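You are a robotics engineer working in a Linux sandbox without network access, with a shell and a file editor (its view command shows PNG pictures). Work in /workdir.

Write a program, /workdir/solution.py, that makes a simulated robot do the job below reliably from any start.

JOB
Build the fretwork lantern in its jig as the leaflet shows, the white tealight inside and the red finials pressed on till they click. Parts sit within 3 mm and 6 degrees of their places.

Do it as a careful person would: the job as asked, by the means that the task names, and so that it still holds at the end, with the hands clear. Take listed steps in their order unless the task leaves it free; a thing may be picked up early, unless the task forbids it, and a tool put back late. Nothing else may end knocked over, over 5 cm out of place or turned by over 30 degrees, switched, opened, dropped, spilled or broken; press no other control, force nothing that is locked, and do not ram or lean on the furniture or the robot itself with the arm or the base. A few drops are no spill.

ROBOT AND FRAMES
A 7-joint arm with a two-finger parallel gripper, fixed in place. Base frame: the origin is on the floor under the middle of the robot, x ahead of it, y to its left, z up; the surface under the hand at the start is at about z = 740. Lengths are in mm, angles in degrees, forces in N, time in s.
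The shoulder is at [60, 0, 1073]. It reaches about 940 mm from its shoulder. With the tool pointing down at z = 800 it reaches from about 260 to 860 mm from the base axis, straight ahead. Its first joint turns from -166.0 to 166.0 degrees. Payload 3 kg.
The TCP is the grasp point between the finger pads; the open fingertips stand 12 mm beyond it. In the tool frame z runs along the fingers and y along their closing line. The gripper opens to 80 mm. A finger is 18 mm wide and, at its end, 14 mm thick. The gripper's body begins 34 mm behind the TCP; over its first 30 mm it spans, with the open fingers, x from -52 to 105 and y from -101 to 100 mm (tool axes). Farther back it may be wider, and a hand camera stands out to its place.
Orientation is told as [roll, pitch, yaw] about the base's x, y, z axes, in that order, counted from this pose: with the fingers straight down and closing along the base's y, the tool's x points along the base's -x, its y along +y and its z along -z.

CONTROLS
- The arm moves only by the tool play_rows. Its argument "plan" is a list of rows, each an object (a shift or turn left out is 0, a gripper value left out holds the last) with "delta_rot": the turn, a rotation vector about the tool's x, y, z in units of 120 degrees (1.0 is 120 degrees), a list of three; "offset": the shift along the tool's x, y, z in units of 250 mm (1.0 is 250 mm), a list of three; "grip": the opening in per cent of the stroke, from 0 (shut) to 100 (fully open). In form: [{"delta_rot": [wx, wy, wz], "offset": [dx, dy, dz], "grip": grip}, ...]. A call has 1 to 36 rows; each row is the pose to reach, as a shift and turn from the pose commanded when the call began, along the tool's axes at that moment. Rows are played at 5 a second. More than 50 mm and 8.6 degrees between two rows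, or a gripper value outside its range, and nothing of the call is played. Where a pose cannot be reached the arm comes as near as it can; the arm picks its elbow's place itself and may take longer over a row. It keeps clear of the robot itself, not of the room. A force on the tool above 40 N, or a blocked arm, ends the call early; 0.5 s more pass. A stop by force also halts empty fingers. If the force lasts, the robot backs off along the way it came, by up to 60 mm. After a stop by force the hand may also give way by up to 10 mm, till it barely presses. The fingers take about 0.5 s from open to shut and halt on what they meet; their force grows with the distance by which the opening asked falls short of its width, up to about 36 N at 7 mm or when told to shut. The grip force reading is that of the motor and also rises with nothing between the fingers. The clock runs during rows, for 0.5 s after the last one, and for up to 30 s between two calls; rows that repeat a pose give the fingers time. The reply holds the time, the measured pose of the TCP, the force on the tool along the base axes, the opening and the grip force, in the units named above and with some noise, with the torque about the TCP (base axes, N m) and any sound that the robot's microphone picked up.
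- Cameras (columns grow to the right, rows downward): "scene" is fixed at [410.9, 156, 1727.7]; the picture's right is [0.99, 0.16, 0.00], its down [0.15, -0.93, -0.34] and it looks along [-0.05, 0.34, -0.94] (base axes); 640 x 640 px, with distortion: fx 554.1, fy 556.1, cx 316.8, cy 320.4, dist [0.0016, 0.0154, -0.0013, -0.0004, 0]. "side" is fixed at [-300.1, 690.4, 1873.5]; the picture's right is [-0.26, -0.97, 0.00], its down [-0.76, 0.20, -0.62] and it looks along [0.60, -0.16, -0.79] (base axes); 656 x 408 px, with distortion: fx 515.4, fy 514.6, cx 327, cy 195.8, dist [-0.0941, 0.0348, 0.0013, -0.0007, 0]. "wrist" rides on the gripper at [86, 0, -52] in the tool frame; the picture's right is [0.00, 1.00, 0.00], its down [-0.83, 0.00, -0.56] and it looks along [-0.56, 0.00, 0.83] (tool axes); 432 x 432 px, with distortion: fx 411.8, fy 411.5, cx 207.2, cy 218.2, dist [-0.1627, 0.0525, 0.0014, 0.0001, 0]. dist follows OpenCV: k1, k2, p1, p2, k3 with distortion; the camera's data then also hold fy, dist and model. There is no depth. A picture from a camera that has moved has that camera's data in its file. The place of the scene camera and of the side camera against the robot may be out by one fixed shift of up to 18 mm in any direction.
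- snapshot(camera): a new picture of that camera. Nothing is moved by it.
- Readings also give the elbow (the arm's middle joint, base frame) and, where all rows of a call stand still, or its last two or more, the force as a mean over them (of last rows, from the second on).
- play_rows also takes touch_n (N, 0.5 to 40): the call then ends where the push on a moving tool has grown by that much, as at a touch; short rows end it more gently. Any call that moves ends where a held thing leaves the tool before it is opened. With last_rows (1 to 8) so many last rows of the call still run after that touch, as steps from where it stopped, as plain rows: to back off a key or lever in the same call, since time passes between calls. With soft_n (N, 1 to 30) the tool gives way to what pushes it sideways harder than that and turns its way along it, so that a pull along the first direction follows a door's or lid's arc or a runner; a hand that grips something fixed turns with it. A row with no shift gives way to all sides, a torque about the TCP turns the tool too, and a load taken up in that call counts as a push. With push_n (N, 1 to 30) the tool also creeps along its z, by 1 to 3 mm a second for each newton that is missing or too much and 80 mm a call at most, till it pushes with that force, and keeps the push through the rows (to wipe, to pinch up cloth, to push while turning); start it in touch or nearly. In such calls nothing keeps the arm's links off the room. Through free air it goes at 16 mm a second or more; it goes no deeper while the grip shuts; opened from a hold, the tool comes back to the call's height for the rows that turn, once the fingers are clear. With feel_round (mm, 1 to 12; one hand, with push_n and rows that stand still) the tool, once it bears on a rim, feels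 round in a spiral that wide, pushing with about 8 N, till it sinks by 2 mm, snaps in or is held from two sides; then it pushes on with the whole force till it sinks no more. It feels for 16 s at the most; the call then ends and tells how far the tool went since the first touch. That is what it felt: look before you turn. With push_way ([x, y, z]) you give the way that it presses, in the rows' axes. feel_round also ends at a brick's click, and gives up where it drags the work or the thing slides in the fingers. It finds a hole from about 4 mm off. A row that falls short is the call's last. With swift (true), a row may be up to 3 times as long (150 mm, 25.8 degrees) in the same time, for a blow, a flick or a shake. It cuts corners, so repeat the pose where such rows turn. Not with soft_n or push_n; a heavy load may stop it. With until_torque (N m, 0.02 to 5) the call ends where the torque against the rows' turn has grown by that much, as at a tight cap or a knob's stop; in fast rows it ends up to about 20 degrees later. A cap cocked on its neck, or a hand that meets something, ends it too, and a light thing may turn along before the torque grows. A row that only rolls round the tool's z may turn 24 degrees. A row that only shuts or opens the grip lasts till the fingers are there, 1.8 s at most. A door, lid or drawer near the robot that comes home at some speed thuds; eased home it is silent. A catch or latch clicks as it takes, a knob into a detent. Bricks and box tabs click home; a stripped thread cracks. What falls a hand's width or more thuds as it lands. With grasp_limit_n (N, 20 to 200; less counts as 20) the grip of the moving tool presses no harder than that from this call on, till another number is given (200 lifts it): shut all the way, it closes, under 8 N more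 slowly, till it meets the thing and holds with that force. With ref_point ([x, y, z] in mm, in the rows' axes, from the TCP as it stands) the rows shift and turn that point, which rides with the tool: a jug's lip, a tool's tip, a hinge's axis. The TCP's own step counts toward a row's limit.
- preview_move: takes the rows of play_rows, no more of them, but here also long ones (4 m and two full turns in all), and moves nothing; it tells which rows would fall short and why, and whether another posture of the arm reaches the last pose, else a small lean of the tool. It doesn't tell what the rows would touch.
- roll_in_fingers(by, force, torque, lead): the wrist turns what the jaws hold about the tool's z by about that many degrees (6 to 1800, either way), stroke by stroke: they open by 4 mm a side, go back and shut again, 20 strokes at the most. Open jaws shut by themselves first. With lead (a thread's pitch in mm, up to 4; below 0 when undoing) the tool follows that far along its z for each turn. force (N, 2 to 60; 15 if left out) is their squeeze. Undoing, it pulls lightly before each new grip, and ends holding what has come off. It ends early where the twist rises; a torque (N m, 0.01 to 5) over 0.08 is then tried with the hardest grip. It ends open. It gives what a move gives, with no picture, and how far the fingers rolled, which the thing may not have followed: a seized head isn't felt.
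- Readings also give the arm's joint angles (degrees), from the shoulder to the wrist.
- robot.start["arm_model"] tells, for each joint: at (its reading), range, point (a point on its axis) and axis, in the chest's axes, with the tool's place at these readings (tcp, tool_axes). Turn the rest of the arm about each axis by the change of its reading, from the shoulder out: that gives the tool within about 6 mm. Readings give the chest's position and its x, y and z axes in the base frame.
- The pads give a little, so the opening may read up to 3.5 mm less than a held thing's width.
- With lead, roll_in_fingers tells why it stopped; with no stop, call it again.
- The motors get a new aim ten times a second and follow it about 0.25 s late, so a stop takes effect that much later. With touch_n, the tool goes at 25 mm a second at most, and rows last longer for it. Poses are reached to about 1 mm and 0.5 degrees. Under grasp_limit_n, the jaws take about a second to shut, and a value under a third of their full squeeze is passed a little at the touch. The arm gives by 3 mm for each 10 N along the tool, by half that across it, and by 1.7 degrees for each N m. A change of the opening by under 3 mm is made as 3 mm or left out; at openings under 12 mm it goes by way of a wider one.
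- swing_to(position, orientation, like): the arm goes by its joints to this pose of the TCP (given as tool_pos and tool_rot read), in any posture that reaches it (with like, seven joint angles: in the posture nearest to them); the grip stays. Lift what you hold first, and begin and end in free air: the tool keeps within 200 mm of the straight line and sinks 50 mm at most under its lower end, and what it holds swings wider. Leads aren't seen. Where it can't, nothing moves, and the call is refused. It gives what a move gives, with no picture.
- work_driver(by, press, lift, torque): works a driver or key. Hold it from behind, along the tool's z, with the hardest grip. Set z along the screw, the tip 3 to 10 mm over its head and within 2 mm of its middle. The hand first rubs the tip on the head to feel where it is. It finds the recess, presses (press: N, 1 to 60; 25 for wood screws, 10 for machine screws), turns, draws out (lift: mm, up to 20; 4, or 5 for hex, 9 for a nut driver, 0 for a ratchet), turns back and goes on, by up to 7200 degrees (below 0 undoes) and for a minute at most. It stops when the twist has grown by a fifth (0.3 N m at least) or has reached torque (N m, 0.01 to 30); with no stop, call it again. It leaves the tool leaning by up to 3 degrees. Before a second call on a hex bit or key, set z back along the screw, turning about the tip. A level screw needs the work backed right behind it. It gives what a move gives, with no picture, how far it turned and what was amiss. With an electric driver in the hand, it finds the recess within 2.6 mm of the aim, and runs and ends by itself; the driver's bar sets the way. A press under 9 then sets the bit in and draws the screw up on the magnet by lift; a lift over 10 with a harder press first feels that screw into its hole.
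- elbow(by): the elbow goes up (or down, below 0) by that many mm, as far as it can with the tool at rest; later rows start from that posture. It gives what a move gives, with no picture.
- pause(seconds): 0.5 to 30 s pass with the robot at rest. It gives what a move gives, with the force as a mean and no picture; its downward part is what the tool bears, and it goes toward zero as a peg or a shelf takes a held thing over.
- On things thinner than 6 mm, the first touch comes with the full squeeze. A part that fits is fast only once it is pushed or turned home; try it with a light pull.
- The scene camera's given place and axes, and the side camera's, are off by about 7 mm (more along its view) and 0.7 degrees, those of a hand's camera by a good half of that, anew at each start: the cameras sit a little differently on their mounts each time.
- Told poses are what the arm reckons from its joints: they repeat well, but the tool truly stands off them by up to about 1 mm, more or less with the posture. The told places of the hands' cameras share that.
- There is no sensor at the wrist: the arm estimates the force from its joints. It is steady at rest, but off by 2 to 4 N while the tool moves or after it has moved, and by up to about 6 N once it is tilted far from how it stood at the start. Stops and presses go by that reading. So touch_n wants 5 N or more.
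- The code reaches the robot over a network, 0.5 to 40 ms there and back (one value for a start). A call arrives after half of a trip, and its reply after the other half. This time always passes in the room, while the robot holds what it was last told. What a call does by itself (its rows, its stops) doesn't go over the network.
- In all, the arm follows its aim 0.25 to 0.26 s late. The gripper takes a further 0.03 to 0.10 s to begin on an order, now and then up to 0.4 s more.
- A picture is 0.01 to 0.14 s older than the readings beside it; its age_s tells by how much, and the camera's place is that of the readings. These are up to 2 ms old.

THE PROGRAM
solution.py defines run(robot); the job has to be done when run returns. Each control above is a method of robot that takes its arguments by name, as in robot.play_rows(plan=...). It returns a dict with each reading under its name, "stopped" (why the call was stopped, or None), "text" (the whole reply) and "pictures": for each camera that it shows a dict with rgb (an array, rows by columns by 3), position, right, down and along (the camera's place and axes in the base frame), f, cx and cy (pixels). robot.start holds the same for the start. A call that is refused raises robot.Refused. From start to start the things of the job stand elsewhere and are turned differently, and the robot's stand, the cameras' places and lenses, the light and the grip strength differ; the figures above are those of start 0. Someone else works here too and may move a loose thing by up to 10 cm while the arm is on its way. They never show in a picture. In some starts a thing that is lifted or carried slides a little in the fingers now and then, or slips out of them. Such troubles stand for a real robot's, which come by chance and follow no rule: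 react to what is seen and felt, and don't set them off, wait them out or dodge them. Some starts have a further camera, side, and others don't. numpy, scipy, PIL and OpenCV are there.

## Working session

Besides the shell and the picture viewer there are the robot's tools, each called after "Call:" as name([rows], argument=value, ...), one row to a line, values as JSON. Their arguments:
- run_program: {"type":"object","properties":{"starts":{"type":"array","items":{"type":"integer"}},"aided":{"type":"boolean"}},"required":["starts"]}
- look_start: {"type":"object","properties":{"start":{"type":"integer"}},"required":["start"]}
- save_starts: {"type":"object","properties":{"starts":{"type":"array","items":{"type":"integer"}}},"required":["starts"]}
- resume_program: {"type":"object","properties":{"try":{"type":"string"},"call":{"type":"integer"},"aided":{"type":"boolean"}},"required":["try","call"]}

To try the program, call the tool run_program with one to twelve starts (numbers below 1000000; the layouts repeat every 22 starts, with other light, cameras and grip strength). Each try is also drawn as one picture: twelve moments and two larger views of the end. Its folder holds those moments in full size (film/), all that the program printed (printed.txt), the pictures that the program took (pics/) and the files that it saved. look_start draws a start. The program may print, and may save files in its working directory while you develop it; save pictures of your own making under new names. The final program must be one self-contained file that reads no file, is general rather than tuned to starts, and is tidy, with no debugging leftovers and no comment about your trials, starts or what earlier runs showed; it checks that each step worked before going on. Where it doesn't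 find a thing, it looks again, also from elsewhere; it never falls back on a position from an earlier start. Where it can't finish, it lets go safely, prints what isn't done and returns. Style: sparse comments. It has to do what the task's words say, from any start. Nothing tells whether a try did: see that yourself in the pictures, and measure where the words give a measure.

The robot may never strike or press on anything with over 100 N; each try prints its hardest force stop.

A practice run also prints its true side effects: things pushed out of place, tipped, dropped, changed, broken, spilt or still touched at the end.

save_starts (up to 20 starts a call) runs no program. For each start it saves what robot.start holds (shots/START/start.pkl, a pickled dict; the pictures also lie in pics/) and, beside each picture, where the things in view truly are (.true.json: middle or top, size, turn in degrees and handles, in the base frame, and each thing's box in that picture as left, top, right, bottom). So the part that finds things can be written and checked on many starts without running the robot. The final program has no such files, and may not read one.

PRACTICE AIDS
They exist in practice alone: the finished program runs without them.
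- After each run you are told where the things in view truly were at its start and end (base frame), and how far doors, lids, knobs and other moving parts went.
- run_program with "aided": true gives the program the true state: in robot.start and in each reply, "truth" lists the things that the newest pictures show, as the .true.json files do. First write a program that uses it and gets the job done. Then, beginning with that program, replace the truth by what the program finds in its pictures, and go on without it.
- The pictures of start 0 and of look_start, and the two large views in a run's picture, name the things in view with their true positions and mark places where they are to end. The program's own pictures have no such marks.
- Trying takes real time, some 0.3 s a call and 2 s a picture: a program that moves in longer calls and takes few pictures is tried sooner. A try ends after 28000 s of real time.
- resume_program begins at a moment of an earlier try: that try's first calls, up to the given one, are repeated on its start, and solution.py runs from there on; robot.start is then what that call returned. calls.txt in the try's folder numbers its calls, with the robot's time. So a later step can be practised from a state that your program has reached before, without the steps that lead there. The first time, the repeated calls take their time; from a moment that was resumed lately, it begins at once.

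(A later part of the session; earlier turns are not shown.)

Call:
run_program(starts=[46,47,48,49,50,51,52,53,54,55,56,57])

```text
start 46: the program ran to its end; ended at 661 s after 461 calls; force stops 0; side effects: none; picture: runs/026_start46/film.png
truly, at the start (base frame, mm): white tealight middle [711.0, -270.0, 748.0], turned 115.0 degrees; lantern roof middle [517.0, -303.0, 755.0], turned 109.0 degrees; grooved post middle [581.0, 60.0, 815.0], turned -90.0 degrees; fretwork panel middle [581.0, 180.0, 794.0], turned -90.0 degrees; grooved post middle [637.0, 60.0, 815.0], turned 0.0 degrees; fretwork panel middle [637.0, 180.0, 794.0], turned -90.0 degrees; grooved post middle [693.0, 60.0, 815.0], turned 0.0 degrees; fretwork panel middle [693.0, 180.0, 794.0], turned -90.0 degrees; grooved post middle [749.0, 60.0, 815.0], turned -90.0 degrees; fretwork panel middle [749.0, 180.0, 794.0], turned -90.0 degrees; red finial middle [558.0, -35.0, 750.0], turned -146.0 degrees; red finial middle [760.0, -366.0, 750.0], turned 37.0 degrees; red finial middle [569.0, -442.0, 750.0], turned 141.0 degrees; red finial middle [744.0, -429.0, 750.0], turned -165.0 degrees
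truly, at the end (base frame, mm): white tealight middle [666.0, -111.0, 763.0], turned 130.0 degrees; lantern roof middle [665.0, -110.0, 877.0], turned 90.0 degrees; grooved post middle [617.0, -62.0, 815.0], turned -90.0 degrees; fretwork panel middle [666.0, -62.0, 812.0], turned 180.0 degrees; grooved post middle [713.0, -63.0, 814.0], turned 179.0 degrees; fretwork panel middle [617.0, -110.0, 812.0], turned -90.0 degrees; grooved post middle [617.0, -158.0, 814.0], turned 0.0 degrees; fretwork panel middle [713.0, -111.0, 812.0], turned -90.0 degrees; grooved post middle [713.0, -159.0, 815.0], turned 90.0 degrees; fretwork panel middle [665.0, -158.0, 812.0], turned 180.0 degrees; red finial middle [617.0, -158.0, 885.0], turned -172.0 degrees; red finial middle [618.0, -62.0, 885.0], turned 89.0 degrees; red finial middle [713.0, -63.0, 885.0], turned 103.0 degrees; red finial middle [713.0, -158.0, 885.0], turned -86.0 degrees

start 47: the program ran to its end; ended at 591 s after 431 calls; force stops 0; side effects: none; picture: runs/026_start47/film.png
truly, at the start (base frame, mm): white tealight middle [867.0, -153.0, 748.0], turned -66.0 degrees; lantern roof middle [678.0, -155.0, 755.0], turned -176.0 degrees; grooved post middle [581.0, 260.0, 815.0], turned -90.0 degrees; fretwork panel middle [581.0, 380.0, 794.0], turned -90.0 degrees; grooved post middle [637.0, 260.0, 815.0], turned 0.0 degrees; fretwork panel middle [637.0, 380.0, 794.0], turned -90.0 degrees; grooved post middle [693.0, 260.0, 815.0], turned 0.0 degrees; fretwork panel middle [693.0, 380.0, 794.0], turned -90.0 degrees; grooved post middle [749.0, 260.0, 815.0], turned -90.0 degrees; fretwork panel middle [749.0, 380.0, 794.0], turned -90.0 degrees; red finial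 middle [787.0, -227.0, 750.0], turned 71.0 degrees; red finial middle [522.0, 11.0, 750.0], turned -43.0 degrees; red finial middle [837.0, -256.0, 750.0], turned -172.0 degrees; red finial middle [645.0, -11.0, 750.0], turned -148.0 degrees; lantern base middle [665.0, 90.0, 751.0], turned -90.0 degrees
truly, at the end (base frame, mm): white tealight middle [665.0, 91.0, 763.0], turned -58.0 degrees; lantern roof middle [665.0, 90.0, 877.0], turned -180.0 degrees; grooved post middle [617.0, 138.0, 814.0], turned -90.0 degrees; fretwork panel middle [665.0, 138.0, 812.0], turned -180.0 degrees; grooved post middle [713.0, 139.0, 814.0], turned -179.0 degrees; fretwork panel middle [617.0, 90.0, 812.0], turned -90.0 degrees; grooved post middle [617.0, 42.0, 814.0], turned 0.0 degrees; fretwork panel middle [713.0, 91.0, 812.0], turned -90.0 degrees; grooved post middle [713.0, 43.0, 814.0], turned 90.0 degrees; fretwork panel middle [666.0, 43.0, 812.0], turned -180.0 degrees; red finial middle [617.0, 42.0, 885.0], turned -90.0 degrees; red finial middle [713.0, 139.0, 885.0], turned 88.0 degrees; red finial middle [713.0, 43.0, 885.0], turned -55.0 degrees; red finial middle [617.0, 138.0, 885.0], turned 135.0 degrees

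start 48: the program ran to its end; ended at 631 s after 451 calls; force stops 1, the hardest at 40 N; side effects: none; picture: runs/026_start48/film.png
truly, at the start (base frame, mm): white tealight middle [769.0, 214.0, 748.0], turned -75.0 degrees; lantern roof middle [495.0, 238.0, 755.0], turned 104.0 degrees; grooved post middle [368.0, 524.0, 815.0], turned -45.0 degrees; fretwork panel middle [284.0, 609.0, 794.0], turned -45.0 degrees; grooved post middle [408.0, 564.0, 815.0], turned 45.0 degrees; fretwork panel middle [323.0, 648.0, 794.0], turned -45.0 degrees; grooved post middle [448.0, 603.0, 815.0], turned 45.0 degrees; fretwork panel middle [363.0, 688.0, 794.0], turned -45.0 degrees; grooved post middle [487.0, 643.0, 815.0], turned -45.0 degrees; fretwork panel middle [402.0, 728.0, 794.0], turned -45.0 degrees; red finial middle [671.0, 306.0, 750.0], turned -50.0 degrees; red finial middle [536.0, 619.0, 750.0], turned -150.0 degrees; red finial middle [713.0, 434.0, 750.0], turned -147.0 degrees; red finial middle [844.0, 280.0, 750.0], turned -110.0 degrees
truly, at the end (base frame, mm): white tealight middle [549.0, 463.0, 763.0], turned -43.0 degrees; lantern roof middle [548.0, 463.0, 877.0], turned 135.0 degrees; grooved post middle [481.0, 463.0, 815.0], turned -45.0 degrees; fretwork panel middle [514.0, 497.0, 812.0], turned -135.0 degrees; grooved post middle [548.0, 531.0, 814.0], turned -135.0 degrees; fretwork panel middle [515.0, 429.0, 812.0], turned -45.0 degrees; grooved post middle [548.0, 395.0, 814.0], turned 45.0 degrees; fretwork panel middle [582.0, 497.0, 812.0], turned -45.0 degrees; grooved post middle [616.0, 463.0, 814.0], turned 135.0 degrees; fretwork panel middle [582.0, 429.0, 812.0], turned -135.0 degrees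; red finial middle [481.0, 463.0, 885.0], turned -176.0 degrees; red finial middle [548.0, 395.0, 885.0], turned -120.0 degrees; red finial middle [548.0, 531.0, 885.0], turned 163.0 degrees; red finial middle [616.0, 463.0, 885.0], turned -43.0 degrees

start 49: the program ran to its end; ended at 653 s after 479 calls; force stops 0; side effects: none; picture: runs/026_start49/film.png
truly, at the start (base frame, mm): white tealight middle [699.0, -334.0, 748.0], turned -98.0 degrees; lantern roof middle [512.0, 23.0, 755.0], turned 29.0 degrees; grooved post middle [631.0, 160.0, 815.0], turned -90.0 degrees; fretwork panel middle [631.0, 280.0, 794.0], turned -90.0 degrees; grooved post middle [687.0, 160.0, 815.0], turned 0.0 degrees; fretwork panel middle [687.0, 280.0, 794.0], turned -90.0 degrees; grooved post middle [743.0, 160.0, 815.0], turned 0.0 degrees; fretwork panel middle [743.0, 280.0, 794.0], turned -90.0 degrees; grooved post middle [799.0, 160.0, 815.0], turned -90.0 degrees; fretwork panel middle [799.0, 280.0, 794.0], turned -90.0 degrees; red finial middle [804.0, -240.0, 750.0], turned 24.0 degrees; red finial middle [822.0, 103.0, 750.0], turned 177.0 degrees; red finial middle [690.0, -110.0, 750.0], turned -10.0 degrees; red finial middle [889.0, -278.0, 750.0], turned -57.0 degrees
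truly, at the end (base frame, mm): white tealight middle [715.0, -10.0, 763.0], turned -60.0 degrees; lantern roof middle [715.0, -9.0, 877.0], turned 0.0 degrees; grooved post middle [667.0, 38.0, 815.0], turned -90.0 degrees; fretwork panel middle [715.0, 38.0, 812.0], turned -180.0 degrees; grooved post middle [763.0, 39.0, 814.0], turned 180.0 degrees; fretwork panel middle [667.0, -10.0, 812.0], turned -90.0 degrees; grooved post middle [667.0, -58.0, 814.0], turned 0.0 degrees; fretwork panel middle [762.0, -9.0, 812.0], turned -90.0 degrees; grooved post middle [763.0, -57.0, 815.0], turned 91.0 degrees; fretwork panel middle [715.0, -57.0, 812.0], turned -180.0 degrees; red finial middle [667.0, 38.0, 885.0], turned 101.0 degrees; red finial middle [667.0, -58.0, 885.0], turned -172.0 degrees; red finial middle [763.0, 39.0, 885.0], turned 177.0 degrees; red finial middle [763.0, -57.0, 885.0], turned -110.0 degrees

start 50: the program ran to its end; ended at 572 s after 413 calls; force stops 0; side effects: none; picture: runs/026_start50/film.png
truly, at the start (base frame, mm): white tealight middle [888.0, -290.0, 748.0], turned -87.0 degrees; lantern roof middle [535.0, -259.0, 755.0], turned -57.0 degrees; grooved post middle [581.0, 210.0, 815.0], turned -90.0 degrees; fretwork panel middle [581.0, 330.0, 794.0], turned -90.0 degrees; grooved post middle [637.0, 210.0, 815.0], turned 0.0 degrees; fretwork panel middle [637.0, 330.0, 794.0], turned -90.0 degrees; grooved post middle [693.0, 210.0, 815.0], turned 0.0 degrees; fretwork panel middle [693.0, 330.0, 794.0], turned -90.0 degrees; grooved post middle [749.0, 210.0, 815.0], turned -90.0 degrees; fretwork panel middle [749.0, 330.0, 794.0], turned -90.0 degrees; red finial middle [763.0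, -104.0, 750.0], turned -139.0 degrees; red finial middle [658.0, -95.0, 750.0], turned -161.0 degrees; red finial middle [721.0, -276.0, 750.0], turned 145.0 degrees; red finial middle [606.0, -75.0, 750.0], turned 91.0 degrees; long pine arm middle [675.0, -420.0, 751.0], turned 0.0 degrees; lantern base middle [665.0, 40.0, 751.0], turned -90.0 degrees
truly, at the end (base frame, mm): white tealight middle [665.0, 41.0, 763.0], turned 103.0 degrees; lantern roof middle [665.0, 41.0, 877.0], turned 0.0 degrees; grooved post middle [617.0, 89.0, 815.0], turned -90.0 degrees; fretwork panel middle [666.0, 89.0, 812.0], turned 180.0 degrees; grooved post middle [713.0, 89.0, 814.0], turned -180.0 degrees; fretwork panel middle [617.0, 41.0, 812.0], turned -90.0 degrees; grooved post middle [617.0, -7.0, 814.0], turned 0.0 degrees; fretwork panel middle [713.0, 41.0, 812.0], turned -90.0 degrees; grooved post middle [713.0, -7.0, 815.0], turned 91.0 degrees; fretwork panel middle [665.0, -7.0, 812.0], turned -180.0 degrees; red finial middle [617.0, -7.0, 885.0], turned -87.0 degrees; red finial middle [618.0, 89.0, 885.0], turned 117.0 degrees; red finial middle [713.0, -7.0, 885.0], turned -92.0 degrees; red finial middle [713.0, 89.0, 885.0], turned 117.0 degrees

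start 51: the program ran to its end; ended at 814 s after 564 calls; force stops 0; side effects: none; picture: runs/026_start51/film.png
truly, at the start (base frame, mm): white tealight middle [702.0, -378.0, 748.0], turned 68.0 degrees; lantern roof middle [430.0, -162.0, 755.0], turned 3.0 degrees; grooved post middle [581.0, 110.0, 815.0], turned -90.0 degrees; fretwork panel middle [581.0, 230.0, 794.0], turned -90.0 degrees; grooved post middle [637.0, 110.0, 815.0], turned 0.0 degrees; fretwork panel middle [637.0, 230.0, 794.0], turned -90.0 degrees; grooved post middle [693.0, 110.0, 815.0], turned 0.0 degrees; fretwork panel middle [693.0, 230.0, 794.0], turned -90.0 degrees; grooved post middle [749.0, 110.0, 815.0], turned -90.0 degrees; fretwork panel middle [749.0, 230.0, 794.0], turned -90.0 degrees; red finial middle [655.0, -224.0, 750.0], turned 65.0 degrees; red finial middle [790.0, 52.0, 750.0], turned 34.0 degrees; red finial middle [539.0, -426.0, 750.0], turned 59.0 degrees; red finial middle [773.0, -141.0, 750.0], turned -12.0 degrees; lantern base middle [665.0, -60.0, 751.0], turned -90.0 degrees
truly, at the end (base frame, mm): white tealight middle [665.0, -60.0, 763.0], turned 83.0 degrees; lantern roof middle [665.0, -60.0, 877.0], turned 0.0 degrees; grooved post middle [617.0, -13.0, 815.0], turned -90.0 degrees; fretwork panel middle [665.0, -12.0, 812.0], turned 180.0 degrees; grooved post middle [713.0, -12.0, 814.0], turned -180.0 degrees; fretwork panel middle [617.0, -60.0, 812.0], turned -90.0 degrees; grooved post middle [618.0, -109.0, 814.0], turned 0.0 degrees; fretwork panel middle [714.0, -60.0, 812.0], turned -90.0 degrees; grooved post middle [713.0, -108.0, 815.0], turned 90.0 degrees; fretwork panel middle [665.0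, -108.0, 812.0], turned -180.0 degrees; red finial middle [713.0, -12.0, 885.0], turned 122.0 degrees; red finial middle [617.0, -13.0, 885.0], turned 119.0 degrees; red finial middle [713.0, -108.0, 885.0], turned -88.0 degrees; red finial middle [618.0, -109.0, 885.0], turned -25.0 degrees

start 52: the program ran to its end; ended at 627 s after 445 calls; force stops 0; side effects: none; picture: runs/026_start52/film.png
truly, at the start (base frame, mm): white tealight middle [901.0, -231.0, 748.0], turned 4.0 degrees; lantern roof middle [621.0, -167.0, 755.0], turned -87.0 degrees; grooved post middle [581.0, 210.0, 815.0], turned -90.0 degrees; fretwork panel middle [581.0, 330.0, 794.0], turned -90.0 degrees; grooved post middle [637.0, 210.0, 815.0], turned 0.0 degrees; fretwork panel middle [637.0, 330.0, 794.0], turned -90.0 degrees; grooved post middle [693.0, 210.0, 815.0], turned 0.0 degrees; fretwork panel middle [693.0, 330.0, 794.0], turned -90.0 degrees; grooved post middle [749.0, 210.0, 815.0], turned -90.0 degrees; fretwork panel middle [749.0, 330.0, 794.0], turned -90.0 degrees; red finial middle [752.0, -181.0, 750.0], turned -21.0 degrees; red finial middle [501.0, 48.0, 750.0], turned -91.0 degrees; red finial middle [752.0, -287.0, 750.0], turned 175.0 degrees; red finial middle [525.0, -24.0, 750.0], turned 127.0 degrees; lantern base middle [665.0, 40.0, 751.0], turned -90.0 degrees
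truly, at the end (base frame, mm): white tealight middle [665.0, 40.0, 763.0], turned 175.0 degrees; lantern roof middle [665.0, 40.0, 877.0], turned -90.0 degrees; grooved post middle [617.0, 88.0, 815.0], turned -90.0 degrees; fretwork panel middle [665.0, 88.0, 812.0], turned -180.0 degrees; grooved post middle [713.0, 88.0, 814.0], turned 180.0 degrees; fretwork panel middle [617.0, 40.0, 812.0], turned -90.0 degrees; grooved post middle [617.0, -8.0, 814.0], turned 0.0 degrees; fretwork panel middle [713.0, 41.0, 812.0], turned -90.0 degrees; grooved post middle [713.0, -8.0, 815.0], turned 90.0 degrees; fretwork panel middle [666.0, -8.0, 812.0], turned 180.0 degrees; red finial middle [617.0, 88.0, 885.0], turned 174.0 degrees; red finial middle [713.0, 88.0, 885.0], turned 88.0 degrees; red finial middle [617.0, -8.0, 885.0], turned -88.0 degrees; red finial middle [713.0, -8.0, 885.0], turned -70.0 degrees

start 53: the program ran to its end; ended at 687 s after 490 calls; force stops 1, the hardest at 40 N; side effects: none; picture: runs/026_start53/film.png
truly, at the start (base frame, mm): white tealight middle [628.0, -410.0, 748.0], turned 151.0 degrees; lantern roof middle [636.0, -275.0, 755.0], turned -7.0 degrees; grooved post middle [581.0, 110.0, 815.0], turned -90.0 degrees; fretwork panel middle [581.0, 230.0, 794.0], turned -90.0 degrees; grooved post middle [637.0, 110.0, 815.0], turned 0.0 degrees; fretwork panel middle [637.0, 230.0, 794.0], turned -90.0 degrees; grooved post middle [693.0, 110.0, 815.0], turned 0.0 degrees; fretwork panel middle [693.0, 230.0, 794.0], turned -90.0 degrees; grooved post middle [749.0, 110.0, 815.0], turned -90.0 degrees; fretwork panel middle [749.0, 230.0, 794.0], turned -90.0 degrees; red finial middle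 [794.0, -320.0, 750.0], turned 107.0 degrees; red finial middle [790.0, -14.0, 750.0], turned -8.0 degrees; red finial middle [746.0, -197.0, 750.0], turned -164.0 degrees; red finial middle [685.0, -396.0, 750.0], turned -16.0 degrees; lantern base middle [665.0, -60.0, 751.0], turned -90.0 degrees
truly, at the end (base frame, mm): white tealight middle [665.0, -60.0, 763.0], turned -175.0 degrees; lantern roof middle [665.0, -60.0, 877.0], turned 0.0 degrees; grooved post middle [617.0, -12.0, 815.0], turned -90.0 degrees; fretwork panel middle [666.0, -12.0, 812.0], turned 180.0 degrees; grooved post middle [713.0, -12.0, 814.0], turned 180.0 degrees; fretwork panel middle [617.0, -60.0, 812.0], turned -90.0 degrees; grooved post middle [618.0, -108.0, 814.0], turned 1.0 degrees; fretwork panel middle [713.0, -60.0, 812.0], turned -90.0 degrees; grooved post middle [714.0, -108.0, 815.0], turned 90.0 degrees; fretwork panel middle [666.0, -108.0, 812.0], turned 180.0 degrees; red finial middle [713.0, -12.0, 885.0], turned 120.0 degrees; red finial middle [618.0, -108.0, 885.0], turned -136.0 degrees; red finial middle [714.0, -108.0, 885.0], turned -74.0 degrees; red finial middle [617.0, -12.0, 885.0], turned 121.0 degrees

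start 54: the program ran to its end; ended at 832 s after 571 calls; force stops 0; side effects: none; picture: runs/026_start54/film.png
truly, at the start (base frame, mm): white tealight middle [782.0, -217.0, 748.0], turned 121.0 degrees; lantern roof middle [438.0, -166.0, 755.0], turned 178.0 degrees; grooved post middle [581.0, 110.0, 815.0], turned -90.0 degrees; fretwork panel middle [581.0, 230.0, 794.0], turned -90.0 degrees; grooved post middle [637.0, 110.0, 815.0], turned 0.0 degrees; fretwork panel middle [637.0, 230.0, 794.0], turned -90.0 degrees; grooved post middle [693.0, 110.0, 815.0], turned 0.0 degrees; fretwork panel middle [693.0, 230.0, 794.0], turned -90.0 degrees; grooved post middle [749.0, 110.0, 815.0], turned -90.0 degrees; fretwork panel middle [749.0, 230.0, 794.0], turned -90.0 degrees; red finial middle [604.0, -175.0, 750.0], turned 29.0 degrees; red finial middle [764.0, 44.0, 750.0], turned 178.0 degrees; red finial middle [563.0, -375.0, 750.0], turned 77.0 degrees; red finial middle [551.0, -211.0, 750.0], turned 137.0 degrees
truly, at the end (base frame, mm): white tealight middle [665.0, -60.0, 763.0], turned 118.0 degrees; lantern roof middle [665.0, -60.0, 877.0], turned -180.0 degrees; grooved post middle [617.0, -12.0, 815.0], turned -90.0 degrees; fretwork panel middle [666.0, -12.0, 812.0], turned 180.0 degrees; grooved post middle [713.0, -12.0, 814.0], turned -180.0 degrees; fretwork panel middle [617.0, -60.0, 812.0], turned -90.0 degrees; grooved post middle [617.0, -108.0, 814.0], turned 0.0 degrees; fretwork panel middle [713.0, -60.0, 812.0], turned -90.0 degrees; grooved post middle [713.0, -108.0, 815.0], turned 90.0 degrees; fretwork panel middle [666.0, -108.0, 812.0], turned -180.0 degrees; red finial middle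 [713.0, -108.0, 885.0], turned -108.0 degrees; red finial middle [713.0, -12.0, 885.0], turned 123.0 degrees; red finial middle [617.0, -108.0, 885.0], turned -87.0 degrees; red finial middle [618.0, -12.0, 885.0], turned 55.0 degrees

start 55: the program ran to its end; ended at 702 s after 486 calls; force stops 0; side effects: none; picture: runs/026_start55/film.png
truly, at the start (base frame, mm): white tealight middle [786.0, -40.0, 748.0], turned 177.0 degrees; lantern roof middle [535.0, -36.0, 755.0], turned 123.0 degrees; grooved post middle [581.0, 310.0, 815.0], turned -90.0 degrees; fretwork panel middle [581.0, 430.0, 794.0], turned -90.0 degrees; grooved post middle [637.0, 310.0, 815.0], turned 0.0 degrees; fretwork panel middle [637.0, 430.0, 794.0], turned -90.0 degrees; grooved post middle [693.0, 310.0, 815.0], turned 0.0 degrees; fretwork panel middle [693.0, 430.0, 794.0], turned -90.0 degrees; grooved post middle [749.0, 310.0, 815.0], turned -90.0 degrees; fretwork panel middle [749.0, 430.0, 794.0], turned -90.0 degrees; red finial middle [539.0, 236.0, 750.0], turned 150.0 degrees; red finial middle [698.0, -131.0, 750.0], turned 62.0 degrees; red finial middle [838.0, -239.0, 750.0], turned -148.0 degrees; red finial middle [714.0, -61.0, 750.0], turned -40.0 degrees; lantern base middle [665.0, 140.0, 751.0], turned -90.0 degrees
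truly, at the end (base frame, mm): white tealight middle [665.0, 141.0, 763.0], turned -159.0 degrees; lantern roof middle [665.0, 140.0, 877.0], turned 180.0 degrees; grooved post middle [617.0, 188.0, 815.0], turned -90.0 degrees; fretwork panel middle [666.0, 188.0, 812.0], turned 180.0 degrees; grooved post middle [713.0, 188.0, 814.0], turned 180.0 degrees; fretwork panel middle [617.0, 140.0, 812.0], turned -90.0 degrees; grooved post middle [617.0, 92.0, 814.0], turned 0.0 degrees; fretwork panel middle [713.0, 140.0, 812.0], turned -90.0 degrees; grooved post middle [713.0, 92.0, 815.0], turned 89.0 degrees; fretwork panel middle [665.0, 92.0, 812.0], turned -1.0 degrees; red finial middle [617.0, 92.0, 885.0], turned -102.0 degrees; red finial middle [713.0, 188.0, 885.0], turned 91.0 degrees; red finial middle [617.0, 188.0, 885.0], turned 156.0 degrees; red finial middle [713.0, 92.0, 885.0], turned -76.0 degrees

start 56: the program ran to its end; ended at 951 s after 658 calls; force stops 0; side effects: none; picture: runs/026_start56/film.png
truly, at the start (base frame, mm): white tealight middle [635.0, -343.0, 748.0], turned 43.0 degrees; lantern roof middle [489.0, -129.0, 755.0], turned 29.0 degrees; grooved post middle [581.0, 160.0, 815.0], turned -90.0 degrees; fretwork panel middle [581.0, 280.0, 794.0], turned -90.0 degrees; grooved post middle [637.0, 160.0, 815.0], turned 0.0 degrees; fretwork panel middle [637.0, 280.0, 794.0], turned -90.0 degrees; grooved post middle [693.0, 160.0, 815.0], turned 0.0 degrees; fretwork panel middle [693.0, 280.0, 794.0], turned -90.0 degrees; grooved post middle [749.0, 160.0, 815.0], turned -90.0 degrees; fretwork panel middle [749.0, 280.0, 794.0], turned -90.0 degrees; red finial middle [542.0, 31.0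, 750.0], turned -147.0 degrees; red finial middle [753.0, -123.0, 750.0], turned 35.0 degrees; red finial middle [761.0, -239.0, 750.0], turned 140.0 degrees; red finial middle [897.0, -275.0, 750.0], turned -90.0 degrees; lantern base middle [665.0, -10.0, 751.0], turned -90.0 degrees
truly, at the end (base frame, mm): lantern roof middle [665.0, -11.0, 877.0], turned 90.0 degrees; grooved post middle [617.0, 38.0, 815.0], turned -90.0 degrees; fretwork panel middle [666.0, 38.0, 812.0], turned 180.0 degrees; grooved post middle [713.0, 37.0, 814.0], turned -180.0 degrees; fretwork panel middle [617.0, -11.0, 812.0], turned -90.0 degrees; grooved post middle [617.0, -58.0, 814.0], turned 0.0 degrees; fretwork panel middle [713.0, -11.0, 812.0], turned -90.0 degrees; grooved post middle [713.0, -59.0, 815.0], turned 90.0 degrees; fretwork panel middle [665.0, -58.0, 812.0], turned 180.0 degrees; red finial middle [713.0, 37.0, 885.0], turned 123.0 degrees; red finial middle [713.0, -58.0, 885.0], turned -162.0 degrees; red finial middle [617.0, 38.0, 885.0], turned -2.0 degrees; red finial middle [617.0, -58.0, 885.0], turned -107.0 degrees

start 57: the program ran to its end; ended at 687 s after 499 calls; force stops 0; side effects: none; picture: runs/026_start57/film.png
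truly, at the start (base frame, mm): white tealight middle [752.0, -154.0, 748.0], turned 0.0 degrees; lantern roof middle [598.0, -181.0, 755.0], turned 126.0 degrees; grooved post middle [581.0, 210.0, 815.0], turned -90.0 degrees; fretwork panel middle [581.0, 330.0, 794.0], turned -90.0 degrees; grooved post middle [637.0, 210.0, 815.0], turned 0.0 degrees; fretwork panel middle [637.0, 330.0, 794.0], turned -90.0 degrees; grooved post middle [693.0, 210.0, 815.0], turned 0.0 degrees; fretwork panel middle [693.0, 330.0, 794.0], turned -90.0 degrees; grooved post middle [749.0, 210.0, 815.0], turned -90.0 degrees; fretwork panel middle [749.0, 330.0, 794.0], turned -90.0 degrees; red finial middle [564.0, -52.0, 750.0], turned 136.0 degrees; red finial middle [724.0, -229.0, 750.0], turned 15.0 degrees; red finial middle [885.0, -172.0, 750.0], turned 146.0 degrees; red finial middle [786.0, -231.0, 750.0], turned -173.0 degrees; lantern base middle [665.0, 40.0, 751.0], turned -90.0 degrees
truly, at the end (base frame, mm): white tealight middle [665.0, 41.0, 763.0], turned 15.0 degrees; lantern roof middle [665.0, 41.0, 877.0], turned 180.0 degrees; grooved post middle [617.0, 89.0, 815.0], turned -90.0 degrees; fretwork panel middle [666.0, 89.0, 812.0], turned 180.0 degrees; grooved post middle [714.0, 89.0, 814.0], turned 180.0 degrees; fretwork panel middle [617.0, 40.0, 812.0], turned -90.0 degrees; grooved post middle [617.0, -7.0, 814.0], turned 0.0 degrees; fretwork panel middle [713.0, 41.0, 812.0], turned -90.0 degrees; grooved post middle [713.0, -7.0, 815.0], turned 90.0 degrees; fretwork panel middle [665.0, -7.0, 812.0], turned 180.0 degrees; red finial middle [714.0, 89.0, 885.0], turned 123.0 degrees; red finial middle [617.0, -7.0, 885.0], turned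 -65.0 degrees; red finial middle [618.0, 89.0, 885.0], turned 103.0 degrees; red finial middle [713.0, -7.0, 885.0], turned -73.0 degrees
```

```bash
cd /workdir && cp solution.py final_v1.py; cat runs/026_start*/printed.txt | head; grep -v "s play_rows$\|s snapshot$\|s swing_to$" runs/026_start48/calls.txt | cut -c1-200 | head -30; echo; grep -n "limit" -B3 -A3 runs/026_start48/calls.txt runs/026_start53/calls.txt | cut -c1-220; ls runs/026_start56/film
```

```text
00_0s.png
01_45s.png
02_80s.png
03_130s.png
04_186s.png
05_295s.png
06_408s.png
07_512s.png
08_590s.png
09_711s.png
10_831s.png
11_951s.png
```

View /workdir/runs/026_start56/film.png

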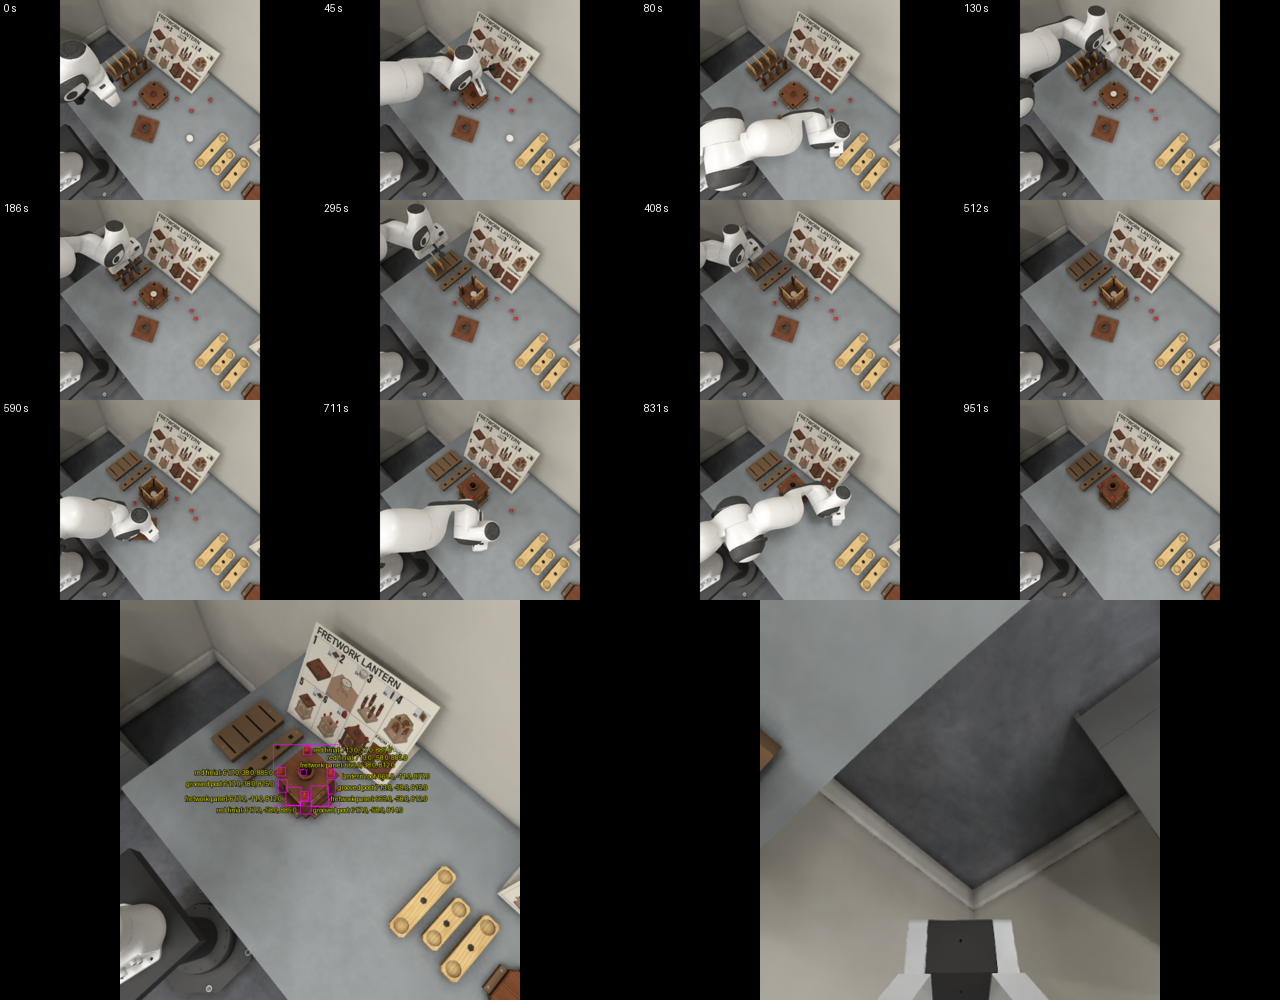

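```bash
cd /workdir && ./mk
```

```text
1733 solution.py
```

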